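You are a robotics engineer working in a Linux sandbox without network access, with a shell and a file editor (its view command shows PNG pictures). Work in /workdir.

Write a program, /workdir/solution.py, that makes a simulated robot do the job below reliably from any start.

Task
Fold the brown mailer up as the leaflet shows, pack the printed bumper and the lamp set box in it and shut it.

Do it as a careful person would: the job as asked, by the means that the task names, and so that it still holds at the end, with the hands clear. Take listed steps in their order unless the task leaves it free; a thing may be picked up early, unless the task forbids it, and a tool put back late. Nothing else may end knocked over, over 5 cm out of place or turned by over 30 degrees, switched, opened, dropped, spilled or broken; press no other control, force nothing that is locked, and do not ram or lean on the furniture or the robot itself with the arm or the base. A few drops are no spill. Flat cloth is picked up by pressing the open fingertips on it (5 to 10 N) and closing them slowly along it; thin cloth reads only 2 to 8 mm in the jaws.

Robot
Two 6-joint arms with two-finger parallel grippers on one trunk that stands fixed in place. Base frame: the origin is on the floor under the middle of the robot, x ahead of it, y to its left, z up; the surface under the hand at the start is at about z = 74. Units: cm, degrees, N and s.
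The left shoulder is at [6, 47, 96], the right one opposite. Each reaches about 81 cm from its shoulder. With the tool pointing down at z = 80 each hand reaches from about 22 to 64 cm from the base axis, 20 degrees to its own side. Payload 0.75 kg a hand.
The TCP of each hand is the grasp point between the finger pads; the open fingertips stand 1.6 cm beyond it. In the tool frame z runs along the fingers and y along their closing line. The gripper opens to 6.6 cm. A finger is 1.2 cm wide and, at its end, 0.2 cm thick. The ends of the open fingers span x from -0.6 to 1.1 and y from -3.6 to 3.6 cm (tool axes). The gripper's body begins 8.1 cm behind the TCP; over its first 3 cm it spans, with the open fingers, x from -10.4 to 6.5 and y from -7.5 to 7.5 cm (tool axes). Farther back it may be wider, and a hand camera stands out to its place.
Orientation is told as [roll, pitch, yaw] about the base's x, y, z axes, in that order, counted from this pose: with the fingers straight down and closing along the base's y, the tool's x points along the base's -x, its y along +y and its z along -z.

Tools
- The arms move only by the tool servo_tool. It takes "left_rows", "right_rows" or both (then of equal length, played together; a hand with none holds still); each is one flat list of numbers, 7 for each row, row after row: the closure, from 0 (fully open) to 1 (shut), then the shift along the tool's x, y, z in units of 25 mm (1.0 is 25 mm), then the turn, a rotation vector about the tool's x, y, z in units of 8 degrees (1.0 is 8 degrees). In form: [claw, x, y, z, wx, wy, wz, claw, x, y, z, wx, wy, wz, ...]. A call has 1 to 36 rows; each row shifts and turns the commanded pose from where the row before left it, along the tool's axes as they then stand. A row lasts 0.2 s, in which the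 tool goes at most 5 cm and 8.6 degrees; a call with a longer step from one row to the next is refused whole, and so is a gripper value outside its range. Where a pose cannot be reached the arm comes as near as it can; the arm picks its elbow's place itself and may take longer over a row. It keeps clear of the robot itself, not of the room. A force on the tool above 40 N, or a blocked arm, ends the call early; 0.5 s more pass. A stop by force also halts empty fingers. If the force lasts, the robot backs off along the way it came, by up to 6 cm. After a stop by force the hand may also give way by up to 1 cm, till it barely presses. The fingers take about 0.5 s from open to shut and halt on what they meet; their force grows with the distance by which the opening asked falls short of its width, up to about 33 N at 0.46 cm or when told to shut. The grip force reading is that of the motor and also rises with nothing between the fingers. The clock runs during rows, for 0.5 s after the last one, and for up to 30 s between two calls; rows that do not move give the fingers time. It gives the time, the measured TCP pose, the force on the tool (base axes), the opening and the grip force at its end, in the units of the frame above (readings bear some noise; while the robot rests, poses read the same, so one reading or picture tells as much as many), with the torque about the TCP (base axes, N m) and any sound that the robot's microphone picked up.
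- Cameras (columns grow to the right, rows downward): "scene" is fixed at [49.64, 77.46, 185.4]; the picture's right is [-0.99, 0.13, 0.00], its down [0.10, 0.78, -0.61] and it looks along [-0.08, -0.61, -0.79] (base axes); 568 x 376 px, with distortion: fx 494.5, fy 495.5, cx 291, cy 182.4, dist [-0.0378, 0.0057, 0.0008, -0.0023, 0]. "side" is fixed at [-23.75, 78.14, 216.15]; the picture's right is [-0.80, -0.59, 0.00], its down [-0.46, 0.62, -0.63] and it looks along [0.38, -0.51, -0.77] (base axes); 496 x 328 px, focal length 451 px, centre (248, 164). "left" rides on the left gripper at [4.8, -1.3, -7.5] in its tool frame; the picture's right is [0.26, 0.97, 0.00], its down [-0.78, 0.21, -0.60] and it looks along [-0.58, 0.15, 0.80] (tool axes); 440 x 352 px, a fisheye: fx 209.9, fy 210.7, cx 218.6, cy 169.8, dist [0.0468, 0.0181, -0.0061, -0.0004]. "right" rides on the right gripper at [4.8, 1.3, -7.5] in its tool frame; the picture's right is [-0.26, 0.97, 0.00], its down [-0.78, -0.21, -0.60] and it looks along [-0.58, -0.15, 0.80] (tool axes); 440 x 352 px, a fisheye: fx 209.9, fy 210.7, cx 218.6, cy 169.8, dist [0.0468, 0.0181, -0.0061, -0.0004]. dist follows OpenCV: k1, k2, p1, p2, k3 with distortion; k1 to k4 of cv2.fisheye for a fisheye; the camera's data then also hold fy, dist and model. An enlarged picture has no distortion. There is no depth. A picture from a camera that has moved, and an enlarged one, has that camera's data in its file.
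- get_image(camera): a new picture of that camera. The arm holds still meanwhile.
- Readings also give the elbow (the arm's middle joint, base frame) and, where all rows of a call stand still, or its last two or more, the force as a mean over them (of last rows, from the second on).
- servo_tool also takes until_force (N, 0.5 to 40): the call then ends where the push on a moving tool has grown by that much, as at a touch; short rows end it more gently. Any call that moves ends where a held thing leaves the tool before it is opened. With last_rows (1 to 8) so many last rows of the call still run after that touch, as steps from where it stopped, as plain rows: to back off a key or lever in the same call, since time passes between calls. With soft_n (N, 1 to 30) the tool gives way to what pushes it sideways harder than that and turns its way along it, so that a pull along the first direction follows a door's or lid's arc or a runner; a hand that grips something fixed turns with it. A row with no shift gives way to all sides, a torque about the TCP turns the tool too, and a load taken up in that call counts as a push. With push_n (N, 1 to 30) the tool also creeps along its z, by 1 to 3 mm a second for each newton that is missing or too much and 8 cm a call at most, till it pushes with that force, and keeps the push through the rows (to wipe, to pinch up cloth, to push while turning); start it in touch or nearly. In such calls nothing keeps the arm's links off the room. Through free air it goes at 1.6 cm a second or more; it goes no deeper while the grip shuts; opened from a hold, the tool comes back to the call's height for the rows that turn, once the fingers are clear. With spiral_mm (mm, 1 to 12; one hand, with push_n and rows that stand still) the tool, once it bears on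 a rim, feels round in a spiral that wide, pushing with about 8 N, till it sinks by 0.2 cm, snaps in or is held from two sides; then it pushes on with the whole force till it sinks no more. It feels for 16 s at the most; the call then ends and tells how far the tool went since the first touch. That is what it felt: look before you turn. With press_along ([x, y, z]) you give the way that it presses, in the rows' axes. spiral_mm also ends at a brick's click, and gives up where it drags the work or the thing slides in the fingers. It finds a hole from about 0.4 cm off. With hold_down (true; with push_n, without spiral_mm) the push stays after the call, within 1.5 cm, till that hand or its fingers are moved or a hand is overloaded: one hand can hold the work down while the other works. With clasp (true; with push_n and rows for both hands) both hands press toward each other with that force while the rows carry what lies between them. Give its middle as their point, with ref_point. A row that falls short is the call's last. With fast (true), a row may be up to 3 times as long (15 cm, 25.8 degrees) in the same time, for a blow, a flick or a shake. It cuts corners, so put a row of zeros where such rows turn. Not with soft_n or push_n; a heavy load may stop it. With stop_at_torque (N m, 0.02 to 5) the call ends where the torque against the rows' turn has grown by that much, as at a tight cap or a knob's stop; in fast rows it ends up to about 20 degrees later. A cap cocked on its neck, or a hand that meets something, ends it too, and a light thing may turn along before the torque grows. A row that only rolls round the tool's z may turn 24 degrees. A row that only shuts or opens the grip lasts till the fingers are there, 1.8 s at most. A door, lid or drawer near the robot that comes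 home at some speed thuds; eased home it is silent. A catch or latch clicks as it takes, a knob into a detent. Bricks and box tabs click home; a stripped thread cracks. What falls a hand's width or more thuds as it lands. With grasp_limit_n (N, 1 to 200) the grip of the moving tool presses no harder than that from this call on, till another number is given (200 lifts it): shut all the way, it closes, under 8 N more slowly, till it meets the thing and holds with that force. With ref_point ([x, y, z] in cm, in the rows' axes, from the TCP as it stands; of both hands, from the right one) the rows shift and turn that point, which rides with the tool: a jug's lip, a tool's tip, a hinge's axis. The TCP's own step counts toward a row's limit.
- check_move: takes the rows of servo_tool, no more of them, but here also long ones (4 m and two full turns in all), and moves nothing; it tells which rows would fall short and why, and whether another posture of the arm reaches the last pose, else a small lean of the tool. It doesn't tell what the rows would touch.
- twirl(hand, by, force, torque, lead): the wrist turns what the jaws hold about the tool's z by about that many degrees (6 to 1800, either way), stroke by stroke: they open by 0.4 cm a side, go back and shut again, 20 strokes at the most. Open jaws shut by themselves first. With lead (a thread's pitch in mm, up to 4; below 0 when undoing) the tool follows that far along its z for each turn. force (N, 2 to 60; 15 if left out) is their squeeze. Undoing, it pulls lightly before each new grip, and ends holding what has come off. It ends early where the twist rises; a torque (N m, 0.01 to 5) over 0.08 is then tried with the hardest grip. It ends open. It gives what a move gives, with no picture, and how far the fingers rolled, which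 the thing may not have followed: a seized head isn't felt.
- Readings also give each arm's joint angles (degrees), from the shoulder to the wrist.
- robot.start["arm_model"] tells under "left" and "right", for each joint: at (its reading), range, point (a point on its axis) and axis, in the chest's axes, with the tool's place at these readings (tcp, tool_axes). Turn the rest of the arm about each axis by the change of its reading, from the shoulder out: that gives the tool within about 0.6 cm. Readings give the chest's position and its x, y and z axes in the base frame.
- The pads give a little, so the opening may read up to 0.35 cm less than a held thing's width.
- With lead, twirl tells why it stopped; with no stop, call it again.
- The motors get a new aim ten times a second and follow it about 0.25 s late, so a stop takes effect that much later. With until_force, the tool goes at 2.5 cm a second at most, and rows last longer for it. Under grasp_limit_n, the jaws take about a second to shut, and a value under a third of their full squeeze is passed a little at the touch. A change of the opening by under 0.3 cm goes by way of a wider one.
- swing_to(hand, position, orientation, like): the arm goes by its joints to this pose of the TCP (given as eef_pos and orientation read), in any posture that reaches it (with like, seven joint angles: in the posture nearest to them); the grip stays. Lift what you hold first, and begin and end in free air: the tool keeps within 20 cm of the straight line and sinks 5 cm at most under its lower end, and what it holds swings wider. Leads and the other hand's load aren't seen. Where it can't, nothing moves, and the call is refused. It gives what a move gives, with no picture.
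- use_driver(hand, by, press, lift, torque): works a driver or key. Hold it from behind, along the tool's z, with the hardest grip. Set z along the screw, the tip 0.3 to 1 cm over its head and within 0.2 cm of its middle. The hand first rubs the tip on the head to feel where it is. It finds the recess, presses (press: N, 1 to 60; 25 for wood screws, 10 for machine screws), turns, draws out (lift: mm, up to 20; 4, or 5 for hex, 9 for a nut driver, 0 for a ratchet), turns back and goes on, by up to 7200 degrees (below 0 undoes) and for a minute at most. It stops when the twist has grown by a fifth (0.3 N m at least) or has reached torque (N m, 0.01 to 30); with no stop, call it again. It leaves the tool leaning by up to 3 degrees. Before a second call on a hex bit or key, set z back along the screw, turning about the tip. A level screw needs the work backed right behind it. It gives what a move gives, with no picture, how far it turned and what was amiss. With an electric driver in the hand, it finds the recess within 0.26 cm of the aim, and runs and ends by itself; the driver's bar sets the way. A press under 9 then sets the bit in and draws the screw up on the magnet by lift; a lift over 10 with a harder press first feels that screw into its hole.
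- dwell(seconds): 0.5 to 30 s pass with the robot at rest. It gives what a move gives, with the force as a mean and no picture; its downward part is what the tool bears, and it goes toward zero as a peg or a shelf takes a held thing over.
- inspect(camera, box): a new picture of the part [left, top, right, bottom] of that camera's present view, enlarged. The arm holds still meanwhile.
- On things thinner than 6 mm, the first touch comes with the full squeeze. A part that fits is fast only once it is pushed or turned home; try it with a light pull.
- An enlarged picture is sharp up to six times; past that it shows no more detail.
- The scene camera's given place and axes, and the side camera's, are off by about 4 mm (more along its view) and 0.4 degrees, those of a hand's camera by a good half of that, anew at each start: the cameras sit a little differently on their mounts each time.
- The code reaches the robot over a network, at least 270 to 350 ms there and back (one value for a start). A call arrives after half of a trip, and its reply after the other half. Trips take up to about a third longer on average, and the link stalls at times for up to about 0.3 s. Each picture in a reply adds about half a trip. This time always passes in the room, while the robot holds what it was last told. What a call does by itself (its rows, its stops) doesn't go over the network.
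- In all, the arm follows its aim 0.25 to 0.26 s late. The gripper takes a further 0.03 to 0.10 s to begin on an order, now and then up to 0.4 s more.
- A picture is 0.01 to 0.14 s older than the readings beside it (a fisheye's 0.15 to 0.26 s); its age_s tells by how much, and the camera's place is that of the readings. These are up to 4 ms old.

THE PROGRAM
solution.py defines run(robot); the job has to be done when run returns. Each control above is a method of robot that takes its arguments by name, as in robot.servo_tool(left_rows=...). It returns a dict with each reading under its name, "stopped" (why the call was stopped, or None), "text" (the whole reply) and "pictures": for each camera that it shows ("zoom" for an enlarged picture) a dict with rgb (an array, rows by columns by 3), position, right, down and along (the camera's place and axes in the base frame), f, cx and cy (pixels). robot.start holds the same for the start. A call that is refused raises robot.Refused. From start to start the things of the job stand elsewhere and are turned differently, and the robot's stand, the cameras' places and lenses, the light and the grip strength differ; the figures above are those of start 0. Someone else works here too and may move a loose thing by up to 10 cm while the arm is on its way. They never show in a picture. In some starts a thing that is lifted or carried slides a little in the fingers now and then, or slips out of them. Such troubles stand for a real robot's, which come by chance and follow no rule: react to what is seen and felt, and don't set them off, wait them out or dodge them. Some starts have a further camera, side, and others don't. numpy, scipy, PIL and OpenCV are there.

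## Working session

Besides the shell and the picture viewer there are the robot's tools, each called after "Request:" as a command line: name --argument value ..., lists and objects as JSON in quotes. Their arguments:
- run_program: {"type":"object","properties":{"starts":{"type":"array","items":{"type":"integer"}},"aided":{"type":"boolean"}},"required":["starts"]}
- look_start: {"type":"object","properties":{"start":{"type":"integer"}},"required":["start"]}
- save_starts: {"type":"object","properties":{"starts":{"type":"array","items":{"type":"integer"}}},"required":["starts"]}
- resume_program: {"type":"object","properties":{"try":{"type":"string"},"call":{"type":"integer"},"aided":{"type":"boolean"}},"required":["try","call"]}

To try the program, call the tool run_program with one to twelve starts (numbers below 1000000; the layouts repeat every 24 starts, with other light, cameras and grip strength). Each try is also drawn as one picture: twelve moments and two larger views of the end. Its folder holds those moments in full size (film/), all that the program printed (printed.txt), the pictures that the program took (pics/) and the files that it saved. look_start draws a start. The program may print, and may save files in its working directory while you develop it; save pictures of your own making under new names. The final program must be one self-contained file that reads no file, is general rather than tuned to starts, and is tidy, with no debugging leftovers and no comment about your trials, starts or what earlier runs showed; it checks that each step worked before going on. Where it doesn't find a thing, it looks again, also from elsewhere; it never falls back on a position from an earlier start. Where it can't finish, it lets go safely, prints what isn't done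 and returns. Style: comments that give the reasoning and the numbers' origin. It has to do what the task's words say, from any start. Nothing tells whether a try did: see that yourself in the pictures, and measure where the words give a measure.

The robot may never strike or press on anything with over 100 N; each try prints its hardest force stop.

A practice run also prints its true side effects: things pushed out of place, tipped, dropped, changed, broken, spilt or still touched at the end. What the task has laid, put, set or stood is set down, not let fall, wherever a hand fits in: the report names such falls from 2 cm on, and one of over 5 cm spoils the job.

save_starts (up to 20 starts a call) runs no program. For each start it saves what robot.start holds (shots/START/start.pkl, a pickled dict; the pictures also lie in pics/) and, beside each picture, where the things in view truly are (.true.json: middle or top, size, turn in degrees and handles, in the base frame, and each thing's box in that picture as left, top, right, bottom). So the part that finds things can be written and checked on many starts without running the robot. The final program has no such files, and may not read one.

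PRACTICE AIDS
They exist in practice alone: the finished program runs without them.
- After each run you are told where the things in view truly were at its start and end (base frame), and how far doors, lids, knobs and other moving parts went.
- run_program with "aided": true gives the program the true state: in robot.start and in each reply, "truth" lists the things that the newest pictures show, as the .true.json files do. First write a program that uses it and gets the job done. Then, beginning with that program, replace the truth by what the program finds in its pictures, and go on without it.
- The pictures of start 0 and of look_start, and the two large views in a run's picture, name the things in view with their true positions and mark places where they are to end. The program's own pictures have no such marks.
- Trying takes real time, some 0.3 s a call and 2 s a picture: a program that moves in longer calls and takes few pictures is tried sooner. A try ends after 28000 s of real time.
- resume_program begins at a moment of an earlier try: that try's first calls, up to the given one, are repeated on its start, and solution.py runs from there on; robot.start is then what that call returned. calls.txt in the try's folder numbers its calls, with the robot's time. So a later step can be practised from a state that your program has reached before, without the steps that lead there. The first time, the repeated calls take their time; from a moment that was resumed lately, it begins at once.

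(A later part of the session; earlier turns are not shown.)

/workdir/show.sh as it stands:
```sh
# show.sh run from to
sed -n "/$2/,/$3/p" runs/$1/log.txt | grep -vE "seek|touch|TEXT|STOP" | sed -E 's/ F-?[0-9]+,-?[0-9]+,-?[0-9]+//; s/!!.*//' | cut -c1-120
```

```bash
cd /workdir && ls runs/ | tail -12; ls runs/065_start78 | head -50; grep -vE "seek|touch|TEXT" runs/065_start78/log.txt | sed -E 's/!!.*//' | cut -c1-150 | head -170
```

```text
060_start31
060_start54
061_start54
062_start54
063_start54
064_start54
065_start15
065_start19
065_start3
065_start5
065_start78
065_start9
calls.txt
ears.pkl
film
film.png
l002.jpg
l003.jpg
l008.jpg
l009.jpg
l014.jpg
l015.jpg
l017.jpg
l018.jpg
l020.jpg
l021.jpg
l023.jpg
l024.jpg
l026.jpg
l027.jpg
l029.jpg
l030.jpg
l032.jpg
l033.jpg
l035.jpg
l036.jpg
l038.jpg
l039.jpg
l044.jpg
l055.jpg
l069.jpg
l070.jpg
l075.jpg
l076.jpg
l080.jpg
l092.jpg
l106.jpg
l107.jpg
l115.jpg
l125.jpg
l146.jpg
l155.jpg
l165.jpg
l176.jpg
log.txt
look002.pkl
look003.pkl
look008.pkl
look009.pkl
look014.pkl
look015.pkl
look017.pkl
2 look l ok q0.75 n89 m0.6,0.0,-0.8 r1.5,-1.5,-0.2 |box -0.3,0.0 0.6
3 look r ok q0.71 n86 m-0.1,0.3,-0.4 r-1.2,-3.2,-0.0 |box -0.8,0.2 -0.4
4 dpress |l 0.3,8.7,-0.3 e-0.3,-0.0,-0.1 F-1,3,8 w0.01 |r 1.2,-11.1,0.3 e-0.4,0.2,0.5 F-2,-5,14 w0.01 |box -0.8,0.2 -0
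5 dragged |l -2.7,8.5,-0.2 e0.1,0.0,0.0 F10,-8,-7 w0.01 |r 0.3,-11.0,0.3 e0.3,0.3,0.5 F9,7,-4 w0.01 |box -1.9,0.3 2
6 dragged |l -3.2,8.4,-0.2 e0.1,0.0,0.0 F13,-10,-6 w0.01 |r -0.3,-11.2,0.3 e0.3,0.3,0.5 F12,13,-2 w0.01 |box -2.4,0.2 1
8 look l ok q0.68 n75 m-1.6,0.0,0.5 r1.1,1.0,4.9 |box -0.6,0.3 -0.5
9 look r ok q0.74 n92 m0.2,-0.3,-0.2 r0.3,0.5,0.1 |box -0.4,0.2 -0.4
10 dpress |l 1.4,9.1,0.0 e-0.3,0.3,0.2 F-14,12,15 w0.01 |r 2.4,-11.2,0.2 e-0.1,-0.0,0.4 F-4,-6,14 w0.01 |box -0.4,0.2 -0
11 dragged |l 0.7,8.8,0.1 e0.4,0.1,0.3 F14,-6,-3 w0.01 |r 2.8,-11.0,0.2 e-0.0,0.2,0.4 F-13,-15,11 w0.01 |box -0.4,0.3 1
12 dragged |l 0.1,8.7,0.1 e0.3,0.1,0.3 F13,-9,-5 w0.01 |r 2.8,-10.9,0.2 e0.1,0.2,0.4 F-11,-14,9 w0.01 |box -0.5,0.3 2
14 look l ok q0.62 n77 m-0.8,-0.2,-0.0 r0.3,0.3,2.6 |box -0.3,0.3 -0.9
15 look r ok q0.71 n82 m-0.0,-0.0,0.0 r-0.2,-0.1,-0.0 |box -0.3,0.3 -0.9
17 look l ok q0.70 n115 m0.0,-0.1,0.0 r0.2,0.2,-0.1 |box -0.3,0.2 -0.9
18 look r ok q0.72 n111 m0.0,0.0,-0.1 r-0.1,-0.3,0.2 |box -0.3,0.2 -0.9
20 look l ok q0.69 n91 m0.1,0.2,-0.0 r-0.1,-0.3,0.6 |box -0.3,0.3 -0.9
21 look r ok q0.71 n94 m0.1,-0.3,-0.1 r0.1,-0.2,0.0 |box -0.2,0.3 -0.8
23 look l ok q0.66 n107 m0.1,0.1,0.3 r-0.2,0.6,-0.3 |box -0.1,0.2 -0.9
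24 look r ok q0.74 n92 m0.0,-0.1,0.1 r-0.0,0.2,0.2 |box -0.1,0.2 -0.7
26 look l ok q0.64 n48 m-0.5,0.4,0.1 r-0.3,0.1,-0.0 |box -0.1,0.2 -0.8
27 look r ok q0.64 n54 m0.1,-0.5,0.2 r-0.3,-0.1,-0.1 |box -0.1,0.1 -0.7
29 look l ok q0.71 n139 m-0.1,-0.2,0.1 r0.1,-0.3,0.6 |box -0.1,0.1 -0.6
30 look r ok q0.68 n138 m0.1,0.0,0.0 r-0.3,0.0,0.0 |box -0.1,0.1 -0.5
32 look l ok q0.85 n94 m0.1,0.0,0.1 r0.0,0.3,-0.1 |box -0.0,0.1 -0.7
33 look r ok q0.79 n93 m0.2,-0.2,0.1 r-0.0,0.1,0.1 |box -0.0,0.1 -0.6
35 look l ok q0.74 n106 m0.0,0.0,0.1 r-0.1,0.2,0.2 |box 0.0,0.1 -0.6
36 look r ok q0.74 n108 m-0.0,-0.1,0.2 r-0.2,0.0,-0.1 |box 0.0,0.1 -0.7
38 look l ok q0.71 n91 m0.2,-0.2,0.1 r0.5,0.2,-0.1 |box -0.0,0.0 -0.6
39 look r ok q0.63 n99 m0.1,0.0,0.1 r-0.5,-0.2,-0.0 |box -0.0,0.1 -0.6
GAUGE [-0.00371202  0.07733882 -0.62514059]
44 look l ok q0.80 n103 m-0.2,-0.4,-0.2 r-0.4,-0.1,0.2 |box 0.1,0.0 -0.4
48 lift |l -7.6,7.5,4.8 e0.2,0.2,0.6 F-2,6,-0 w6.60 |box 0.1,0.2 -1 Lfe64
49 off |l -7.5,10.4,0.7 e-0.0,0.1,-0.1 F-7,9,4 w6.60 |box 0.1,0.3 -1 Lfe30
50 under |l -7.5,7.5,2.8 e0.0,0.3,-0.1 F-7,13,4 w6.60 |box 0.1,0.3 -1 Lfe60
   edge dy 0.27
51 pinch |l -7.4,9.1,2.2 e0.1,-0.0,0.0 F7,-13,-2 w0.20 |box 0.1,0.4 -1 Lfe82
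55 look l ok q0.83 n51 m-0.2,-0.7,0.1 r0.3,0.1,-0.2 |box 0.1,0.1 0.0
56 first |l -4.3,8.9,3.1 e0.1,-0.1,-0.1 F-14,9,5 w0.20 |box -0.0,0.2 -1 F62 Lfe84
57 loose |l -6.2,8.7,2.7 e-0.2,0.3,-0.5 F-6,10,2 w1.22 |box -0.0,0.2 -1 F27 Lfe79
58 again |l -6.0,8.8,3.3 e0.1,-0.2,0.2 F8,-13,-7 w0.18 |box 0.1,0.3 -1 t3 F23 Lfe82
59 over |l -5.0,10.3,3.1 e0.1,-0.5,0.7 F10,-9,-10 w0.20 |box 0.2,0.4 -1 t4 F87 Lfe-1 Rbe2 Ro3
60 over |l -4.3,10.1,2.6 e-0.0,-0.3,0.2 F-10,4,5 w0.22 |box 0.2,0.4 -1 t2 F140 Lfe-38 Rfe-5
61 over |l -4.2,10.1,2.6 e0.0,-0.3,0.2 F-8,3,4 w0.19 |box 0.2,0.4 -1 t2 Rfe-7
62 over |l -4.2,10.1,2.5 e0.0,-0.2,0.2 F-8,2,4 w0.19 |box 0.2,0.5 -1 t2
63 over |l -4.2,10.1,2.5 e0.0,-0.2,0.1 F-8,2,4 w0.19 |box 0.2,0.5 -1 t2
64 held |l -4.2,10.2,2.5 e0.1,-0.2,0.1 F-4,1,3 w0.19 |box 0.3,0.5 -1 t2
65 back |l -5.2,10.6,2.4 e-0.1,-0.3,-0.0 F-9,4,5 w0.19 |box -0.0,0.6 0 t1 F88 Lfe6 Rfe-1 Ri2 Ro-4 Rt2
66 free |l -5.0,15.3,7.8 e-0.1,-0.2,0.2 F8,-6,-9 w2.49 |box -0.0,0.6 0 F83 Ri1 Ro-0 Rt-0
69 look l ok q0.74 n81 m0.4,-0.6,-0.5 r-0.5,0.2,-0.7 |box 0.1,-0.2 -0.3
70 look r ok q0.75 n87 m0.1,0.3,-0.1 r-0.1,-0.2,0.2 |box 0.1,0.2 -0.5
   STATE F83 Lfe6 Rbe1 Rfe-1 Rw1 (array([36.5,  2.9, 74.1]), -1.0, 0)
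71 dpress |l 2.0,8.2,0.3 e-0.0,0.2,0.5 F-8,9,20 w0.01 |r 1.7,-11.8,0.3 e-0.3,0.2,0.5 F-8,-10,20 w0.00 |box -0.0,-0.0 -1
72 dragged |l 2.3,6.6,0.3 e0.9,0.4,0.5 F-7,15,13 w0.01 |r 1.8,-13.2,0.3 e0.2,0.6,0.5 F11,12,-3 w0.00 |box 0.3,-1.3 -2
73 dragged |l 1.5,6.2,0.4 e1.0,0.3,0.6 F13,-7,1 w0.01 |r 1.5,-13.6,0.3 e0.3,0.5,0.5 F13,12,-2 w0.00 |box -0.2,-1.7 -1
75 look l ok q0.60 n68 m-0.1,0.0,-0.1 r0.0,0.3,0.4 |box 0.0,0.1 -0.7
76 look r ok q0.75 n76 m-0.1,-0.1,-0.3 r0.4,-0.1,-0.2 |box -0.1,0.0 -0.8
80 look l ok q0.76 n72 m-0.5,-0.8,-0.0 r0.4,-0.4,0.7 |box -0.0,-0.3 0.0
85 lift |l 7.8,8.8,3.6 e0.7,1.5,-0.6 F-8,14,4 w6.59 |box 0.1,0.2 -1 Lbe43
86 off |l 7.5,10.8,0.4 e0.0,0.5,-0.3 F-12,12,4 w6.59 |box 0.1,0.2 -1 Lbe17
87 under |l 7.8,7.9,2.4 e0.3,0.7,-0.4 F-13,13,5 w6.59 |box 0.1,0.3 -1 Lbe54
   edge dy 0.26
88 pinch |l 7.7,8.9,2.1 e0.2,-0.1,-0.1 F18,-15,0 w0.19 |box 0.2,0.3 -2 Lbe82
92 look l ok q0.82 n42 m-0.8,-0.5,0.0 r-0.1,-0.2,0.9 |box -0.2,-0.1 0.2
93 first |l 4.4,9.6,2.9 e-0.1,0.1,-0.2 F2,-2,10 w0.19 |box 0.1,0.3 0 t1 B60 Lbe73 Lfe3 Ro-4 Rt1 
94 loose |l 6.2,9.2,2.7 e0.1,0.4,-0.5 F-9,11,3 w1.21 |box 0.3,0.4 -1 B25 Lbe70 Ro-0 Rt-0 
95 again |l 6.3,9.5,3.2 e0.2,0.1,0.1 F1,-3,-2 w0.19 |box 0.4,0.4 -1 t2 B21 Lbe71 Ro2
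96 over |l 5.7,11.1,2.3 e0.3,0.2,-0.2 F-8,3,7 w0.19 |box 0.3,0.4 -1 t2 B88 Lbe-4
97 over |l 4.9,10.3,2.6 e0.3,0.4,-0.1 F14,-5,-6 w0.17 |box -0.1,0.5 1 B139 Lbe-59 Rbe-3 Ro-0 
98 over |l 4.9,10.1,2.7 e0.6,0.4,0.4 F12,-3,-1 w0.21 |box -0.1,0.5 1 B142 Lbe-63 Rbe-8
99 over |l 4.8,9.9,2.7 e0.9,0.3,0.9 F10,-1,4 w0.27 |box -0.1,0.5 1 B145 Lbe-68 Rbe-17 
100 over |l 4.8,9.6,2.7 e1.2,0.2,1.4 F2,4,24 w0.25 |box -0.1,0.5 1 Lbe-75 Rbe-21 
101 held |l 4.8,9.6,2.7 e1.3,0.2,1.4 F0,7,23 w0.25 |box -0.1,0.5 1 Rbe-23
102 back |l 5.0,11.3,1.6 e-0.3,0.4,-0.8 F10,0,-12 w0.20 |box -0.0,0.4 1 t4 B86 Lbe-4 Lo3 Rbe-10 Ri6 Ro-15 Rt5 
103 free |l 5.5,16.6,6.1 e-0.2,0.0,-0.3 F12,-4,-10 w2.49 |box -0.0,0.6 1 Lbe-22 Lo1 Ri1 Ro-1 Rt-0
106 look l ok q0.67 n38 m0.7,-0.6,-0.5 r-0.4,0.0,-1.9 |box 0.0,-0.3 -0.5
107 look r ok q0.58 n34 m0.3,0.2,-0.3 r0.1,0.1,0.4 |box 0.1,0.2 -0.3
   STATE B86 F82 Lbe-22 Lfe3 Rbe-10 Rfe-1 Ro-1 Rw1 (array([36.9,  2.3, 74.2]), 1.0, 0)
MARK walls 107
110 grab |r -5.0,-4.5,3.1 e0.2,0.0,-0.1 F-10,-9,3 w0.20 |box 0.1,-0.0 -1 B82 F90
111 carry |r -5.2,-4.4,3.1 e-0.1,0.1,-0.2 F-11,-10,4 w0.20 |box -0.3,0.1 0 t1 F92 
112 pressed |r -4.9,-4.0,3.0 e0.2,0.5,-0.3 F-9,-12,20 w0.20 |box 0.0,0.5 -1 F94
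115 look l ok q0.71 n43 m-0.2,-1.1,-0.3 r-0.1,-0.1,0.2 |box 0.0,-0.4 -0.8
118 sweep |l -5.9,11.3,3.6 e0.0,0.0,-0.2 F-8,6,6 w4.41 |box -0.0,0.1 -1 Lfe36
119 sweep |l -4.2,8.8,3.6 e0.2,0.3,-0.2 F-10,11,10 w4.71 |box 0.3,-0.0 -2 Lfe92
120 sweep |l -2.7,8.2,3.5 e2.0,2.0,-0.2 F7,26,10 w2.04 |box 0.9,-0.5 -4 Lfe96
121 clamp |l -2.7,8.2,3.5 e2.3,2.0,-0.1 F10,24,3 w1.98 |box 0.9,-0.5 -4
123 free |l -3.6,15.9,7.2 e0.0,-0.1,0.1 F8,-5,-11 w3.02 |box 0.8,-0.4 -4 Lfe55
125 look l ok q0.67 n42 m-1.7,-0.0,-0.2 r-0.3,0.3,2.8 |box 0.1,-0.4 0.2
128 sweep |l 5.9,11.4,3.5 e0.0,0.1,-0.2 F14,-3,-10 w4.38 |box -0.0,0.2 -1 B89 Lbe40
129 sweep |l 4.5,8.7,3.5 e0.1,0.2,-0.3 F12,-3,-10 w4.71 |box -0.0,0.2 -1 Lbe98
130 sweep |l 4.9,6.4,3.4 e0.2,0.2,-0.3 F-11,7,7 w1.43 |box -0.0,0.2 -1 Lbe157 
131 clamp |l 5.0,6.3,3.4 e0.0,0.1,-0.2 F-16,10,10 w0.53 |box 0.1,0.2 -1 B92 Lbe172 
133 free |l 3.5,15.9,7.1 e-0.2,-0.1,-0.0 F11,-3,-10 w3.01 |box -0.0,0.3 -1 B84 Lbe100 
   STATE B84 F93 Lbe100 Lfe55 Lw1 Rbe-10 Rfe-1 Rw1 (array([41.4,  0.3, 74.1]), -3.0, 0)
   STOP 135 stopped in row 1 (right hand): the force on the tool changed by as much as was asked; the commanded pose now lies on the row's line, as fa
135 relax |r -4.9,-4.1,2.9 e0.0,0.0,0.0 F2,3,0 w0.20 |box -0.0,0.5 0 F92
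136 ungrab |r -5.3,-4.1,9.8 e-0.1,-0.1,-0.2 F-0,-1,-9 w3.97 |box 0.1,0.5 0 F83
   gauge [0.1 0.4] 1.0
141 grab |l -5.0,4.7,2.9 e0.2,0.2,-0.3 F-7,7,4 w0.20 |box 0.1,0.1 -1 B82 F90
142 carry |l -5.0,4.5,3.1 e0.1,-0.0,-0.2 F-7,10,4 w0.20 |box 0.0,-0.1 0 t1 F92
143 pressed |l -4.8,3.9,2.9 e0.3,-0.6,-0.4 F-6,8,17 w0.20 |box 0.2,-0.6 1
146 look r ok q0.68 n26 m-0.7,0.8,-0.1 r-0.3,0.0,-1.2 |box 0.0,0.1 -0.1
149 sweep |r -6.1,-11.3,3.5 e-0.2,-0.1,-0.3 F-11,-5,7 w4.37 |box -0.0,0.1 -1 Rfe30
150 sweep |r -4.3,-8.9,3.6 e0.1,-0.4,-0.2 F-12,-12,11 w4.70 |box 0.2,0.2 0 Rfe84
151 sweep |r -3.3,-7.8,3.5 e1.4,-1.6,-0.1 F7,-21,6 w1.78 |box 0.6,0.5 1 Rfe104
152 clamp |r -4.0,-7.1,3.5 e1.0,-0.9,-0.1 F10,-9,-0 w0.32 |box 0.6,0.5 1 Rfe172
153 missed |r -5.9,-15.5,3.7 e-0.1,-0.0,0.1 F8,4,-13 w2.53 |box 0.3,0.1 -1 Rfe94
155 look r ok q0.54 n26 m0.0,0.2,-0.0 r-0.1,0.0,0.1 |box 0.3,0.2 -0.5
158 sweep |r -5.7,-11.2,3.7 e-0.0,0.1,-0.1 F-9,-4,7 w4.82 |box -0.0,-0.0 -1
159 sweep |r -4.3,-8.4,3.6 e0.1,0.1,-0.2 F-9,-7,8 w4.91 |box -0.0,-0.0 -1 Rfe96
160 sweep |r -3.0,-8.0,3.4 e1.7,-1.7,-0.2 F7,-24,6 w2.03 |box 0.6,0.7 2 B80
161 clamp |r -3.1,-8.0,3.5 e1.9,-1.8,-0.1 F10,-21,-1 w1.89 |box 0.6,0.7 2
163 free |r -3.8,-15.9,7.0 e-0.1,0.1,-0.1 F9,4,-12 w3.05 |box 0.7,0.7 2 Rfe94
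165 look r ok q0.63 n24 m-1.4,-0.2,-0.1 r-0.2,0.5,-3.0 |box 0.2,0.3 -0.5
168 sweep |r 6.0,-11.5,3.5 e0.2,-0.2,-0.3 F17,2,-12 w4.38 |box -0.2,-0.1 -3 B93 Rbe22
169 sweep |r 4.5,-8.7,3.5 e0.1,-0.2,-0.3 F14,1,-10 w4.67 |box -0.2,-0.2 -3 Rbe101
170 sweep |r 4.7,-6.3,3.5 e-0.0,-0.1,-0.2 F-15,-8,8 w1.49 |box -0.2,-0.2 -3 B83 Rbe159 
171 clamp |r 5.0,-6.2,3.5 e-0.0,0.0,-0.1 F-18,-8,11 w0.74 |box -0.1,-0.2 -3 B86 Rbe172 Rw2 
173 free |r 3.5,-15.9,7.0 e-0.2,0.1,-0.1 F14,4,-10 w3.03 |box -0.1,-0.2 -2 B82 Rbe100 
   STATE B82 F92 Lbe100 Lfe55 Lw1 Rbe100 Rfe94 Rw1 (array([41.6, -0.5, 74.2]), 3.0, 0)
MARK ears 173
176 look r ok q0.56 n22 m0.4,0.5,-0.1 r-0.2,-0.1,-0.6 |box 0.4,0.2 -2.7
181 lift |r -3.0,-14.7,5.1 e0.2,-0.4,-0.0 F-0,-4,-7 w6.60 |box -0.0,-0.0 -1 Ri48 Rt14
182 off |r -3.0,-17.8,0.6 e-0.2,-0.1,-0.1 F-10,-8,5 w6.60 |box -0.0,-0.0 -1 Ri21 Rt0
183 under |r -2.7,-14.7,3.4 e0.1,-0.4,-0.2 F-6,-8,-3 w6.60 |box -0.0,-0.0 -1 Ri46 Rt11
   edge dy -0.05
184 pinch |r -2.7,-15.5,3.3 e0.1,0.0,-0.1 F13,11,-1 w0.18 |box -0.0,-0.0 -1 Ri64 Ro6
185 raise |r -2.8,-8.8,9.1 e0.0,-0.2,0.1 F-14,-14,4 w0.18 |box -0.1,-0.1 -1 Ri8 Ro88 Rt-1
186 slide |r -0.7,-10.7,6.0 e0.2,-0.3,0.2 F-9,-10,4 w3.41 |box -0.1,-0.1 -1 Ri33 Ro58 Rt4
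187 in |r -1.0,-8.9,5.9 e-0.1,-0.2,-0.2 F-12,-12,2 w3.05 |box -0.1,-0.1 -1 Ri30 Ro76
188 deep |r -1.0,-10.2,5.6 e-0.1,-0.1,-0.2 F14,12,0 w0.21 |box -0.1,-0.1 -1 Ri7 Rt1
189 crease |r -1.1,-10.7,5.6 e-0.2,0.4,0.3 F-12,-9,5 w0.26 |box -0.1,-0.2 -1 t1 Ro71 Rt15
190 crease |r -1.0,-11.7,5.1 e-0.1,0.4,0.4 F-12,-11,7 w0.28 |box -0.1,-0.2 -1 Ro60 Rt38
191 crease |r -1.0,-12.8,4.4 e-0.1,0.1,0.3 F-12,-14,8 w0.28 |box -0.1,-0.2 -1 Ri5 Ro47 Rt62 
193 let go |r -1.0,-12.4,3.6 e-0.1,-0.1,-0.3 F13,15,-6 w2.94 |box -0.1,-0.2 -1 Ri24 Ro39 Rt33
194 open |r -2.9,-20.7,12.2 e-0.1,0.0,0.0 F12,8,-4 w3.42 |box -0.1,-0.2 -1
195 upright |r -1.3,-10.3,6.5 e0.1,-0.1,-0.1 F-10,-11,3 w3.18 |box -0.1,-0.2 -1 Ri36 Ro80 Rt47
196 wipe |r -1.3,-9.0,6.4 e0.1,-0.1,-0.1 F-11,-11,5 w2.77 |box -0.1,-0.2 -1 Ro88 Rt49
197 wipe |r -1.2,-8.3,5.9 e0.2,0.0,0.2 F-11,-13,8 w2.37 |box -0.1,-0.2 -1 Ri41 Ro91 Rt62
198 wipe |r -1.1,-8.0,5.3 e0.3,0.2,0.3 F-8,-8,9 w2.23 |box -0.1,-0.2 -1 Ri53 Rt68
   STOP 199 stopped in row 2 (right hand): the held thing left the tool; the commanded pose is now the measured one []
199 wipe |r -1.0,-8.3,4.8 e0.0,0.0,0.0 F9,9,2 w2.04 |box -0.1,-0.2 -1 Rbe89 Ri83 Ro87 Rt60
200 down |r -1.2,-8.0,3.7 e0.2,-0.2,0.4 F-6,-8,7 w2.05 |box -0.1,-0.2 -1 Rbe92 Ri94 Ro90
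201 down |r -1.2,-7.7,2.8 e0.2,-0.2,0.3 F-11,-14,5 w2.70 |box -0.1,-0.2 -1 Rbe90 Ri91 Rt63
202 down |r -1.2,-7.6,2.0 e0.2,-0.2,0.2 F-8,-9,4 w3.21 |box -0.1,-0.2 -1 Ri92
203 foot |r -1.3,-7.9,1.7 e0.1,-0.2,-0.1 F13,14,-7 w2.58 |box -0.0,-0.2 -1 Rfe92 Ri98 Ro89
204 foot |r -1.3,-8.1,1.7 e0.1,-0.2,-0.1 F14,16,-6 w1.99 |box -0.0,-0.2 -1 Ri104
205 foot |r -1.3,-8.3,1.7 e0.1,-0.2,-0.1 F12,14,-1 w1.64 |box -0.0,-0.2 -1 Ri108
206 foot |r -1.3,-8.5,1.7 e0.1,-0.2,-0.1 F4,4,-7 w1.22 |box -0.0,-0.2 -1 Rfe90 Ri114
207 foot |r -1.3,-8.6,1.8 e0.1,-0.1,-0.1 F13,15,-2 w0.90 |box -0.0,-0.3 -1 Ri117 Ro90
208 foot |r -1.3,-8.6,1.8 e0.1,-0.1,-0.1 F11,12,-2 w0.90 |box -0.0,-0.3 -1
209 drag |r -1.2,-8.7,1.5 e0.2,-0.2,0.9 F-18,-20,15 w0.96 |box -0.0,-0.3 -1
210 loose |r -1.4,-8.6,1.1 e-0.0,-0.1,-0.1 F13,16,-7 w3.01 |box -0.0,-0.3 -1 Ri111 Rt58
211 free |r -1.7,-9.0,7.3 e-0.3,-0.5,-0.2 F13,15,-5 w0.02 |box -0.0,-0.3 -1 Rbe88 Ri69 Ro52 Rt36
213 seat |r 0.2,-7.8,6.4 e0.2,0.7,0.8 F1,2,9 w0.02 |box -0.0,-0.4 -1 Rbe96 Ri79 Rt40
214 free |r -1.0,-15.6,9.3 e0.4,0.4,0.3 F13,9,-3 w3.00 |box -0.0,-0.4 -1 Rbe94 Ri69 Rt36
215 again |r -1.2,-7.6,5.8 e0.3,0.1,0.1 F-11,-12,1 w3.45 |box -0.0,-0.4 -1 B85 Rbe101 Ro90
216 wipe |r -1.1,-8.6,6.6 e0.3,0.4,0.2 F0,-0,-9 w2.80 |box -0.0,-0.4 -1 Rfe92 Ro81
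217 wipe |r -0.9,-7.8,6.5 e0.4,0.5,0.8 F-15,-15,8 w2.43 |box -0.0,-0.4 -1 Rfe93 Ro91
218 wipe |r -0.6,-7.8,6.3 e0.7,0.4,1.3 F-7,-12,17 w2.37 |box 0.1,-0.3 -1 Rfe113
219 wipe |r -0.5,-7.9,6.2 e0.8,0.2,1.9 F-18,-22,19 w2.12 |box 0.1,-0.2 0
   STOP 220 stopped in row 3 (right hand): the force on the tool passed its limit at 40 N (the readings are from after the stop); the commanded pose i
220 down |r -0.2,-7.5,6.1 e0.0,0.0,0.0 F9,9,4 w2.83 |box 0.3,-0.1 0 Rfe103
   STOP 221 stopped in row 6 (right hand): the force on the tool passed its limit at 40 N (the readings are from after the stop); the commanded pose i
221 down |r -0.1,-7.4,6.1 e0.0,0.0,0.0 F0,0,5 w2.74 |box 0.4,-0.1 0 Rfe111
   STOP 222 stopped in row 6 (right hand): the force on the tool passed its limit at 40 N (the readings are from after the stop); the commanded pose i
222 down |r 0.1,-7.1,6.1 e0.0,0.0,0.0 F7,9,5 w3.09 |box 0.5,0.1 0
   STOP 223 stopped in row 7 (right hand): the force on the tool passed its limit at 52 N (the readings are from after the stop); the commanded pose i
223 foot |r 0.2,-7.2,6.1 e0.0,0.0,0.0 F-5,-5,3 w2.75 |box 0.6,0.0 0 Rfe97
   STOP 224 stopped in row 7 (right hand): the force on the tool passed its limit at 46 N (the readings are from after the stop); the commanded pose i
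224 foot |r 0.2,-7.3,6.1 e0.0,0.0,0.0 F3,1,-4 w2.56 |box 0.7,0.1 0
```

```bash
cd /workdir && for r in 060_start54 060_start31 060_start30 059_start30 065_start3 065_start9; do echo == $r; [ -f runs/$r/log.txt ] && sed -n '/MARK walls/,/MARK ears/p' runs/$r/log.txt | grep -E "grab|carry|pressed|clamp|STATE" | sed -E 's/ F-?[0-9]+,-?[0-9]+,-?[0-9]+//; s/!!.*//' | cut -c1-130; done; ls runs | tr '\n' ' ' | tail -c 400; diff old/c_fold_062.py src/c_fold.py | head -80
```

```text
== 060_start54
117 grab |r -4.8,-4.5,3.2 e0.4,-0.0,-0.0 w0.19 |box 0.4,-0.2 -0 B83 F89
118 carry |r -5.1,-4.5,3.2 e0.1,0.0,-0.1 w0.19 |box 0.1,-0.1 0
126 clamp |l -4.4,6.5,3.4 e0.6,0.3,-0.2 w0.55 |box 0.6,0.4 0 F91 Lfe172
134 clamp |l 5.4,6.6,3.5 e0.4,0.4,-0.1 w0.61 |box 0.7,0.5 -1 Lbe172 
   STATE B87 F90 Lbe100 Lfe100 Rbe-12 Rfe-1 Rw1 (array([41.2,  0.6, 74.2]), -1.0, 0)
140 ungrab |r -6.2,-18.5,11.5 e-0.2,-0.5,-1.5 w4.04 |box 0.5,0.5 -1
142 grab |l -4.9,4.7,2.9 e0.3,0.2,-0.3 w0.19 |box 0.3,0.5 -1 B85 F89
143 carry |l -4.9,4.8,2.9 e0.3,0.3,-0.4 w0.19 |box 0.2,0.6 -1
151 clamp |r -4.4,-6.5,3.4 e0.6,-0.3,-0.2 w0.43 |box 0.6,0.1 0 Rfe172
159 clamp |r 5.3,-6.3,3.3 e0.3,-0.1,-0.3 w0.46 |box 0.5,0.1 -2 B93 Rbe172 
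   STATE B87 F88 Lbe100 Lfe100 Rbe100 Rfe100 Rw1 (array([41.9, -0.6, 74.2]), 1.0, 0)
== 060_start31
104 grab |r -5.2,-4.5,3.1 e0.0,0.0,-0.1 w0.19 |box 0.4,0.1 0 B82 F90
105 carry |r -5.3,-4.4,3.2 e-0.1,0.1,-0.1 w0.19 |box 0.2,0.2 1 t1
113 clamp |l -4.5,6.5,3.3 e0.5,0.3,-0.3 w0.53 |box 1.1,0.3 4 Lfe172
121 clamp |l 5.6,6.9,3.3 e0.6,0.7,-0.3 w0.01 |box 2.1,-0.7 -3 Lbe123
   STATE B70 F90 Lbe70 Lfe100 Rbe-8 Rfe-1 Rw1 (array([42. ,  0.5, 74.2]), -4.0, 0)
127 ungrab |r -6.3,-18.5,11.3 e-0.3,-0.5,-1.7 w4.03 |box 2.0,-0.6 -3
129 grab |l -4.9,4.8,3.2 e0.3,0.3,-0.0 w0.20 |box 0.6,-0.4 -0 F90 Lfe81
130 carry |l -5.2,4.7,3.2 e0.0,0.2,-0.1 w0.20 |box 0.3,-0.4 0
138 clamp |r -4.5,-6.5,3.4 e0.5,-0.3,-0.2 w0.48 |box 0.9,0.3 0 Rfe172
146 clamp |r 5.2,-6.5,3.5 e0.3,-0.3,-0.1 w0.45 |box 0.8,0.3 -1 B93 Rbe172 
   STATE B85 F90 Lbe70 Lfe81 Rbe100 Rfe100 Rw1 (array([41.6, -1.2, 74.2]), 2.0, 0)
== 060_start30
== 059_start30
105 grab |r -5.1,-4.7,3.0 e0.1,-0.2,-0.2 w0.19 |box 0.0,-0.2 -0 t1 B80 F89 Ro-0
106 carry |r -5.2,-4.6,3.1 e0.0,-0.1,-0.2 w0.19 |box -0.1,-0.1 -1 t1
113 clamp |l -4.5,6.5,3.4 e0.5,0.3,-0.2 w0.50 |box 0.4,-0.1 -0 Lfe172
120 clamp |l 5.2,6.4,3.6 e0.2,0.2,-0.0 w0.46 |box 0.1,-0.2 -1 B93 Lbe172 
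   STATE B83 F90 Lbe100 Lfe100 Lw1 Rfe-1 Rw1 (array([41.2,  0.5, 74.1]), -2.0, 0)
125 ungrab |r -6.4,-18.4,11.3 e-0.4,-0.4,-1.7 w4.05 |box 0.5,0.5 -1
127 grab |l -4.9,4.5,3.1 e0.3,0.0,-0.1 w0.22 |box 0.2,0.5 -0 B81 F89
128 carry |l -4.8,4.4,3.2 e0.4,-0.1,-0.1 w0.22 |box 0.3,0.5 0 t1
135 clamp |r -4.5,-6.5,3.5 e0.5,-0.3,-0.1 w0.46 |box 0.6,0.2 -1 Rfe172
142 clamp |r 5.2,-6.2,3.5 e0.3,-0.0,-0.1 w0.48 |box 0.4,0.3 -1 B92 Rbe172 
   STATE B83 F89 Lbe100 Lfe100 Lw1 Rbe100 Rfe100 Rw2 (array([41.6, -0.2, 74.2]), 1.0, 0)
== 065_start3
117 grab |r -5.5,-4.7,2.9 e-0.3,-0.2,-0.3 w0.21 |box -0.8,-0.5 1 B83 F89
118 carry |r -5.3,-4.6,3.2 e-0.2,-0.1,-0.1 w0.21 |box -0.7,-0.3 1 t2 F91 
119 pressed |r -4.9,-4.2,2.9 e0.2,0.3,-0.4 w0.21 |box -0.4,0.0 0 F94
128 clamp |l -4.6,6.3,3.5 e0.4,0.1,-0.1 w0.50 |box -0.2,-0.5 -0 B82 Lfe172
138 clamp |l 5.1,6.6,3.3 e0.1,0.4,-0.3 w0.44 |box -0.3,-0.5 -1 B93 Lbe172 Lfe102 
   STATE B85 F93 Lbe100 Lfe101 Lw1 Rbe-8 Rfe-1 Rw1 (array([40.6,  0.2, 74.2]), -1.0, 0)
143 ungrab |r -5.5,-4.5,10.0 e-0.3,-0.0,0.2 w4.02 |box -0.2,-0.4 -1 F83 Lfe101
148 grab |l -5.1,4.7,2.9 e0.1,0.2,-0.3 w0.20 |box -0.4,-0.6 -0 B82 F90 Lfe94
149 carry |l -5.1,4.5,3.0 e0.0,0.0,-0.3 w0.20 |box -0.5,-0.7 0 t1 F93
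150 pressed |l -4.9,3.9,2.9 e0.2,-0.6,-0.4 w0.20 |box -0.3,-1.2 1
159 clamp |r -2.7,-8.3,3.6 e2.3,-2.1,0.0 w1.78 |box 0.3,0.1 5
169 clamp |r 4.9,-6.2,3.4 e-0.1,0.0,-0.2 w0.70 |box -0.5,-0.7 -1 B89 Rbe172 
   STATE B83 F93 Lbe100 Lfe94 Lw1 Rbe100 Rfe55 Rw1 (array([40.9, -1.2, 74.2]), 2.0, 0)
== 065_start9
104 grab |r -5.2,-4.6,3.0 e0.0,-0.1,-0.2 w0.18 |box -0.0,-0.1 1 B84 F89
105 carry |r -5.3,-4.4,3.1 e-0.2,0.1,-0.2 w0.18 |box -0.4,0.2 1 t1 F92 Ro0 
106 pressed |r -5.0,-4.0,2.9 e0.1,0.5,-0.4 w0.18 |box -0.1,0.5 0 F94
115 clamp |l -2.9,8.2,3.3 e2.1,2.0,-0.3 w1.63 |box 1.0,-0.8 -2
125 clamp |l 4.9,6.1,3.5 e-0.1,-0.1,-0.1 w0.57 |box -0.0,0.1 1 B92 F92 Lbe172 
   STATE B83 F92 Lbe100 Lfe55 Lw1 Rbe-11 Rfe-1 Rw1 (array([41.6,  0.2, 74.2]), -3.0, 0)
130 ungrab |r -5.5,-4.4,9.7 e-0.2,-0.0,-0.2 w4.05 |box -0.0,0.2 2 F83 Ro-2
135 grab |l -5.1,4.7,2.8 e0.1,0.2,-0.4 w0.18 |box -0.0,-0.2 -0 B82 F90
136 carry |l -5.1,4.5,2.9 e0.0,-0.0,-0.4 w0.18 |box -0.1,-0.3 0 t1 F92
137 pressed |l -4.9,4.0,2.7 e0.2,-0.5,-0.6 w0.18 |box 0.1,-0.7 1 Lo0
146 clamp |r -2.7,-8.2,3.4 e2.2,-2.0,-0.2 w1.74 |box 0.8,0.5 4
156 clamp |r 4.8,-6.1,3.5 e-0.2,0.1,-0.1 w0.60 |box -0.2,-0.4 -0 B91 Rbe172 
   STATE B84 F93 Lbe100 Lfe55 Lw1 Rbe100 Rfe55 Rw1 (array([41.3, -0.8, 74.2]), 2.0, 0)
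_start6 047_start6 048_start6 049_start31 049_start37 049_start6 050_start22 050_start31 050_start37 050_start6 051_start22 051_start31 051_start6 052_start6 053_start6 054_start6 055_start6 056_start6 057_start6 058_start6 059_start30 059_start31 059_start6 060_start31 060_start54 061_start54 062_start54 063_start54 064_start54 065_start15 065_start19 065_start3 065_start5 065_start78 065_start9 155,157c155,162
<     def grab(self, hand):
<         F = lambda z, gap, x=-5.2: P(x, 4.5, z, 0, 25, 90, gap)
<         self.go(hand, [P(-5, 20, 13, 0, 10, self.goal[hand][6], 4), P(-6, 18, 13, 0, 10, 90, 4), F(9, 4.5, -5.5)], 20, 80)
---
>     def over(self, hand, roll, gap=0.):
>         """Goes to the hand's own side of the tray and rolls there."""
>         self.go(hand, [P(-4, 20, 14, 0, 10, self.goal[hand][6], gap), P(-4, 20, 14, 0, 10, roll, gap)], 20, 80)
> 
>     def grab(self, hand, y=4.5, out=25, to=40.5):
>         F = lambda z, gap, x=-5.2, back=0: P(x, y, z, back, out, 90, gap)
>         self.over(hand, 90, 4)
>         self.go(hand, [F(9, 4.5, -5.5)], 20, 80)
159,160c164,165
<         self.origin, self.heading = np.array([40.5, 0, TABLE]), 0.
<         self.go(hand, [F(3.3, 0)], 6, 15, tag='carry')
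---
>         self.origin, self.heading = np.array([to, 0, TABLE]), 0.
>         self.go(hand, [F(3.3, 0, -5.1, 3)], 6, 15, tag='carry')
162c167
<         self.held = F, (self.origin, self.heading)
---
>         self.status('pressed', [hand])
165,167c170,176
<     def ungrab(self, hand):
<         F, frame = self.held
<         self.go(hand, [F(3.3, 0), F(3.3, 0)], frame=frame)
---
>     def here(self, hand, dx=0., dz=0., gap=None):
>         g = self.goal[hand]
>         x, y, z = self.local(g[:3])
>         return P(x + dx, SIDE[hand] * y, z + dz, *g[4:7], g[7] if gap is None else gap)
> 
>     def relax(self, hand):
>         """A stop on force sets the command to the measured pose, which takes the press off without any sideways jerk."""
169,170c178,183
<         self.go(hand, [F(3.3, 1), F(3.3, 2), F(3.3, 4, -5.5)], frame=frame)
<         self.go(hand, [F(10, 4, -5.5), P(-6, 18, 13, 0, 10, 90, 4)], 15, tag='ungrab')
---
>         self.go(hand, [self.here(hand, dz=-1.2)], 2, until_force=1, tag='relax')
> 
>     def ungrab(self, hand):
>         self.relax(hand)
>         self.go(hand, [self.here(hand, gap=1), self.here(hand, gap=2), self.here(hand, -0.3, gap=4), self.here(hand, -0.3, 7, 4)], 15, tag='ungrab')
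>         self.over(hand, 90, 4)
174c187
<         self.go(hand, [P(-1, 19, 12, 0, 15, -90, OPEN)], 20, 80)
---
>         self.go(hand, [P(0, 20, 13, 0, 20, -90, OPEN)], 20, 80)
178c191
<     def ear(self, hand, end):
---
>     def sweep(self, hand, end, plane, hinge, z, back, radius, give):
180,181c193,195
<             y, n = polar(rho or np.interp(f, [90, 180], [3.2, 2.3]), f)
<             return P(end * (5.28 - n), 8.5 + y, 3.6, -5 * end, 65, -90, np.clip(n + np.interp(f, [60, 90, 110], [2.8, 1.5, 0.15]), 0, OPEN), -end)
---
>             y, n = polar(rho or np.interp(f, [90, 180], [radius, 2.3]), f)
>             n += np.interp(f, [0, 30, 70, 110], [0, give, give, 0])
>             return P(end * (plane - n), hinge + y, z, back, 65, -90, np.clip(n + np.interp(f, [60, 90, 110], [2.8, 1.5, 0.15]), 0, OPEN), -end)
183,187c197
<         far = np.r_[near[0], 17, 6, near[3:]]
<         if abs(self.goal[hand][6] + 90) > 20:
<             self.go(hand, [P(-3, 20, 13, 0, 10, self.goal[hand][6], 0), P(-3, 20, 13, 0, 10, -90, 0)], 20, 80)
<         self.inspect_side(hand)
<         self.go(hand, [far], 20, 80)
---
>         self.go(hand, [np.r_[near[0], 17, z + 2.4, near[3:]]], 20, 80)
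190,191c200,206
<         self.go(hand, [B(f) for f in range(-30, 151, 20)], 5, tag='sweep')
<         self.go(hand, [P(end * 4.98, 6.2, 3.6, -5 * end, 65, -90, 0)] * 3, 4, tag='clamp')
---
>         self.go(hand, [B(f) for f in range(-30, 31, 20)], 5, tag='sweep')
>         self.go(hand, [B(f) for f in range(50, 91, 20)], 5, tag='sweep')
>         self.go(hand, [B(f) for f in range(110, 151, 20)], 5, tag='sweep')
>         self.go(hand, [P(end * (plane - 0.3), hinge - 2.3, z, back, 65, -90, 0)] * 3, 4, tag='clamp')
>         if self.width(hand) < 0.33:
>             self.go(hand, [P(end * (plane + 0.5), y, z, back, 65, -90, 2.5) for y in (hinge - 2.3, hinge + 7)], 6, tag='missed')
>             return False
193,194c208,220
```

```bash
cd /workdir && for r in 065_start5 065_start15 065_start19; do echo == $r; grep -vE "TEXT" runs/$r/log.txt | sed -E 's/!!.*//' | cut -c1-150 | head -24; done
```

```text
== 065_start5
2 look l ok q0.68 n96 m0.1,-0.9,-0.6 r-2.1,1.2,2.9 |box -0.1,0.2 1.0
3 look r ok q0.61 n103 m0.1,0.0,-0.5 r-1.5,-1.1,0.4 |box -0.3,0.4 0.7
4 dpress |l -1.3,12.0,-0.3 e-0.3,-0.1,-0.1 F2,-0,5 w0.00 |r 1.4,-7.8,0.0 e-0.2,-0.0,0.2 F-0,-4,10 w0.00 |box -0.3,0.4 1
5 dragged |l -7.3,18.1,-0.2 e0.1,-0.0,0.0 F12,-9,-8 w0.00 |r 0.5,-0.6,0.1 e0.4,-0.1,0.3 F-7,-18,8 w0.00 |box -1.2,6.0 2
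6 dragged |l -7.8,17.9,-0.1 e0.0,-0.2,0.1 F14,-8,-7 w0.00 |r 0.1,-0.6,0.1 e0.5,-0.1,0.3 F11,16,-2 w0.00 |box -1.5,6.1 1
8 look l ok q0.79 n99 m-5.0,0.6,0.3 r0.3,1.0,14.7 |box -0.2,-0.2 -0.7
9 look r ok q0.69 n84 m0.1,0.5,-0.2 r-0.0,-0.0,0.4 |box -0.4,-0.0 -0.5
10 dpress |l -0.2,9.3,-0.3 e-0.1,0.0,-0.1 F-0,0,8 w0.00 |r 2.4,-10.7,-0.1 e0.1,-0.0,0.1 F2,3,8 w0.00 |box -0.4,-0.0 -1
11 dragged |l -4.5,9.5,-0.2 e-0.0,-0.1,-0.0 F14,-10,-7 w0.00 |r 2.4,-9.2,-0.1 e0.0,-0.1,0.1 F-8,-16,6 w0.00 |box -0.7,1.0 1
12 dragged |l -4.7,9.5,-0.2 e-0.1,-0.1,-0.0 F13,-8,-8 w0.00 |r 2.5,-9.1,-0.1 e-0.0,-0.1,0.1 F-5,-9,6 w0.00 |box -0.7,1.0 1
14 look l ok q0.72 n93 m-3.6,0.1,0.2 r0.7,0.4,11.2 |box -0.2,0.3 -1.1
15 look r ok q0.67 n85 m-0.1,-0.1,-0.2 r0.4,0.0,0.4 |box -0.3,0.2 -0.9
16 dpress |l 0.1,9.4,-0.2 e0.0,0.1,-0.0 F1,-1,9 w0.00 |r 1.8,-10.6,-0.1 e-0.2,-0.1,0.1 F-3,-5,10 w0.00 |box -0.3,0.2 -1
17 dragged |l -3.6,8.9,-0.1 e-0.1,-0.0,0.1 F14,-10,-6 w0.00 |r 2.2,-10.2,-0.2 e-0.0,-0.0,0.0 F-11,-15,6 w0.00 |box -0.4,0.3 1
18 dragged |l -3.5,9.0,-0.0 e-0.1,-0.1,0.2 F-13,9,3 w0.00 |r 2.2,-10.2,-0.2 e0.2,0.0,0.0 F10,13,-4 w0.00 |box -0.4,0.3 1
20 look l ok q0.71 n92 m-3.1,-0.1,0.0 r0.2,0.1,9.8 |box -0.2,0.2 -1.0
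21 look r ok q0.67 n85 m-0.1,-0.2,0.0 r0.1,0.1,0.4 |box -0.2,0.1 -0.9
22 dpress |l 0.4,8.5,-0.2 e-0.1,0.0,0.0 F3,-3,7 w0.00 |r 2.1,-11.6,-0.1 e0.1,-0.1,0.1 F-1,-2,10 w0.00 |box -0.2,0.2 -1
23 dragged |l -2.6,8.0,-0.1 e0.0,0.0,0.1 F14,-10,-8 w0.00 |r 2.2,-11.4,-0.2 e0.0,0.0,0.0 F-11,-14,6 w0.00 |box -0.4,0.2 1
24 dragged |l -2.7,8.0,-0.1 e-0.0,0.0,0.1 F8,-5,-6 w0.00 |r 2.2,-11.4,-0.2 e0.0,0.0,0.0 F-4,-4,4 w0.00 |box -0.4,0.2 1
26 look l ok q0.70 n92 m-2.7,0.0,0.1 r0.3,0.0,8.2 |box -0.2,0.4 -0.1
27 look r ok q0.66 n86 m-0.0,-0.2,0.1 r-0.2,0.3,0.2 |box -0.2,0.2 0.0
28 dpress |l 0.3,8.6,-0.2 e-0.2,0.1,0.0 F-4,3,8 w0.00 |r 1.7,-11.5,-0.1 e-0.2,-0.1,0.1 F-1,-3,9 w0.00 |box -0.2,0.2 0
29 dragged |l -2.1,8.2,-0.1 e0.1,-0.0,0.1 F11,-8,-8 w0.00 |r 2.0,-11.4,-0.1 e-0.1,-0.0,0.1 F-12,-15,7 w0.00 |box -0.3,0.3 1
== 065_start15
2 look l ok q0.64 n96 m0.6,-0.1,-0.1 r1.0,-0.5,-0.3 |box 0.0,-0.2 0.2
3 look r ok q0.70 n89 m0.0,-0.2,-0.8 r-1.0,-1.0,-0.2 |box 0.1,-0.2 -0.2
4 dpress |l 0.9,-10.0,0.3 e0.0,-0.0,0.5 F2,-10,21 w0.00 |r 12.3,6.4,-0.3 e0.2,-0.1,-0.1 F9,4,9 w0.01 |box 0.1,-0.1 -0
5 dragged |l 3.3,-6.2,0.4 e-1.0,0.2,0.6 F-2,-15,11 w0.00 |r 15.5,10.1,-0.2 e-0.1,-0.1,0.0 F-17,-4,-6 w0.01 |box 2.7,3.7 -1
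6 dragged |l 4.5,-6.4,0.4 e-0.6,0.3,0.6 F-6,16,-1 w0.00 |r 15.8,10.2,-0.2 e-0.0,0.0,0.0 F-15,-4,-7 w0.01 |box 3.4,3.4 1
8 look l ok q0.68 n82 m0.3,-0.3,-0.2 r0.2,0.8,-1.0 |box 0.1,0.0 -0.9
9 look r ok q0.76 n74 m-0.2,0.1,0.3 r-0.7,-0.1,-0.3 |box 0.1,-0.0 -0.9
10 dpress |l -3.3,-6.3,0.2 e-0.2,-0.3,0.4 F3,-18,17 w0.00 |r 14.5,3.5,-0.1 e0.1,-0.2,0.1 F2,2,9 w0.01 |box 0.1,-0.0 -1
11 dragged |l 3.6,-8.8,0.3 e-0.5,0.3,0.5 F-3,17,-2 w0.00 |r 7.9,10.1,-0.1 e0.0,-0.4,0.1 F18,1,4 w0.01 |box 1.4,-1.3 24
12 dragged |l 4.2,-9.0,0.3 e-0.6,0.3,0.5 F-4,13,-1 w0.00 |r 7.9,10.1,-0.1 e-0.1,-0.3,0.1 F18,1,4 w0.01 |box 1.6,-1.5 26
14 look l BAD q0.10 n66 m1.0,2.6,-0.1 r-0.4,1.1,-11.3 |box 1.3,0.7 -24.1
15 look r BAD q0.10 n72 m0.6,1.2,-0.4 r0.1,-0.2,-5.3 |box 1.3,0.7 -24.1
16 dpress |l -5.6,1.6,0.2 e-0.4,-0.0,0.4 F-9,-10,16 w0.00 |r 13.5,-5.8,-0.0 e0.0,-0.2,0.2 F5,-2,10 w0.01 |box 1.3,0.7 -24
17 dragged |l -3.3,-5.5,0.3 e-0.2,0.6,0.5 F10,12,-2 w0.00 |r 14.0,3.3,-0.1 e-0.4,-0.2,0.1 F12,-14,5 w0.01 |box 1.8,-0.6 -5
18 dragged |l -3.0,-6.0,0.3 e-0.2,0.7,0.5 F8,12,-1 w0.00 |r 14.1,3.4,-0.1 e-0.4,-0.1,0.1 F-1,-2,6 w0.01 |box 2.1,-0.9 -3
20 look l BAD q0.09 n73 m-1.7,-0.5,0.0 r-0.9,0.6,2.6 |box 2.0,0.7 -53.3
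21 look r BAD q-0.00 n86 m0.9,4.1,0.1 r0.6,0.3,2.2 |box 2.0,0.7 -53.3
22 dpress |l -1.4,8.1,0.2 e-0.3,0.2,0.4 F-11,0,17 w0.00 |r 6.1,-10.7,-0.0 e-0.1,-0.1,0.2 F1,-5,11 w0.01 |box 2.0,0.7 -53
23 dragged |l -5.0,2.5,0.3 e0.3,0.5,0.5 F17,0,-2 w0.00 |r 12.6,-6.2,-0.1 e-0.4,0.1,0.1 F-2,-16,6 w0.01 |box 1.7,-0.8 -34
24 dragged |l -5.3,1.9,0.3 e0.3,0.6,0.5 F16,1,-1 w0.00 |r 12.7,-6.2,-0.1 e-0.2,0.2,0.1 F-3,-17,4 w0.01 |box 1.7,-1.1 -33
26 look l BAD q0.11 n80 m-3.4,-3.3,0.4 r-0.6,0.7,-13.3 |box 1.5,0.8 -77.2
27 look r BAD q0.09 n85 m-3.0,6.7,0.6 r-0.2,0.8,-6.6 |box 1.5,0.8 -77.2
29 look l BAD q0.11 n110 m-3.3,-1.6,-0.0 r0.6,0.3,12.9 |box 1.5,0.8 -77.2
30 look r BAD q0.20 n88 m1.4,-3.9,0.1 r-0.3,-0.1,-8.3 |box 1.5,0.8 -77.2
== 065_start19
2 look l ok q0.70 n121 m0.8,-0.4,-0.7 r1.7,-1.2,-2.3 |box 0.3,-0.1 -0.7
3 look r ok q0.75 n81 m0.8,-0.3,0.0 r-1.5,0.9,0.9 |box 0.0,0.3 0.1
4 dpress |l -1.5,-4.7,-0.2 e-0.2,-0.1,-0.0 F1,3,10 w0.03 |r 18.6,-6.2,0.4 e-0.0,-0.2,0.6 F11,-10,17 w0.00 |box 0.0,0.3 0
5 dragged |l 5.6,-10.8,-0.2 e-0.2,0.5,-0.0 F-16,-8,7 w0.03 |r 25.5,-12.4,0.5 e-0.3,0.3,0.7 F-11,11,-3 w0.00 |box 5.8,-4.5 0
6 dragged |l 5.8,-11.4,-0.2 e-0.2,0.5,-0.0 F12,12,-3 w0.03 |r 25.7,-12.8,0.5 e-0.3,0.4,0.7 F-9,13,-3 w0.00 |box 5.9,-4.9 0
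8 look l ok q0.71 n78 m-1.4,-1.3,0.2 r0.2,-0.1,0.2 |box -0.1,0.3 -0.2
9 look r ok q0.71 n85 m0.1,-0.2,-0.0 r-0.2,0.0,0.1 |box -0.1,0.5 -0.1
10 dpress |l -4.1,3.8,-0.1 e-0.3,-0.0,0.1 F-3,-1,13 w0.03 |r 13.4,-5.9,0.4 e-0.2,0.0,0.6 F9,-7,16 w0.00 |box -0.1,0.5 -0
11 dragged |l -2.8,-4.4,-0.1 e-0.1,0.3,0.1 F13,12,-4 w0.03 |r 15.0,1.9,0.4 e-1.0,-0.5,0.6 F10,-19,10 w0.00 |box 0.0,1.1 25
12 dragged |l -2.4,-5.0,-0.1 e-0.1,0.1,0.1 F-10,-7,5 w0.03 |r 15.4,2.2,0.4 e-0.8,-0.3,0.6 F10,-19,8 w0.00 |box 0.5,1.1 26
14 look l ok q0.54 n57 m-2.7,-0.7,-0.0 r-0.1,0.1,22.9 |box 0.5,5.8 -3.5
15 look r ok q0.41 n71 m-0.1,-0.0,0.2 r0.7,-0.9,1.5 |box 0.5,5.6 -2.5
16 dpress |l -2.7,6.8,-0.1 e-0.3,0.1,0.1 F-8,-1,12 w0.03 |r 8.2,-10.2,0.2 e-0.1,-0.0,0.4 F0,0,13 w0.00 |box 0.8,5.7 -2
   STOP 17 stopped in row 5 (right hand): the force on the tool passed its limit at 40 N (the readings are from after the stop); the commanded pose is
17 dragged |l -3.0,5.9,0.3 e0.0,0.0,0.0 F-15,-5,3 w0.03 |r 8.4,-8.9,0.3 e0.0,0.0,0.0 F-4,11,2 w0.00 |box 0.0,5.8 1
18 dragged |l -4.2,0.6,-0.1 e0.3,0.5,0.1 F17,3,-4 w0.03 |r 14.3,-0.4,0.2 e-1.2,-0.6,0.4 F-1,-29,12 w0.00 |box -0.3,5.4 21
20 look l BAD q0.06 n70 m-1.4,-2.1,0.1 r0.2,-0.1,5.5 |box 3.9,5.7 -32.8
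21 look r BAD q0.08 n75 m-2.9,4.1,-0.1 r0.6,-0.2,2.7 |box 3.9,5.7 -32.8
22 dpress |l 0.9,9.0,-0.1 e0.1,0.2,0.1 F-8,8,15 w0.03 |r 0.8,-11.3,0.3 e-0.6,-0.1,0.5 F-7,-11,17 w0.05 |box 4.0,5.7 -33
23 dragged |l -0.3,8.8,-0.1 e0.5,0.0,0.1 F13,-10,-2 w0.03 |r 0.8,-11.3,0.3 e-0.1,-0.2,0.5 F8,5,0 w0.05 |box 3.2,5.6 -32
24 dragged |l -0.7,8.9,-0.1 e0.5,0.0,0.1 F14,-11,-4 w0.03 |r 0.5,-11.1,0.3 e0.2,-0.0,0.5 F13,12,-3 w0.01 |box 3.0,5.7 -32
26 look l BAD q0.10 n78 m-2.9,-0.5,0.2 r-0.2,0.1,-2.9 |box 4.3,5.4 -35.7
27 look r BAD q0.06 n67 m-3.1,10.3,0.1 r-0.3,-0.3,3.8 |box 4.3,5.4 -35.7
29 look l BAD q0.10 n113 m-1.7,-0.5,-0.2 r0.9,-0.2,-0.7 |box 4.3,5.4 -35.7
```

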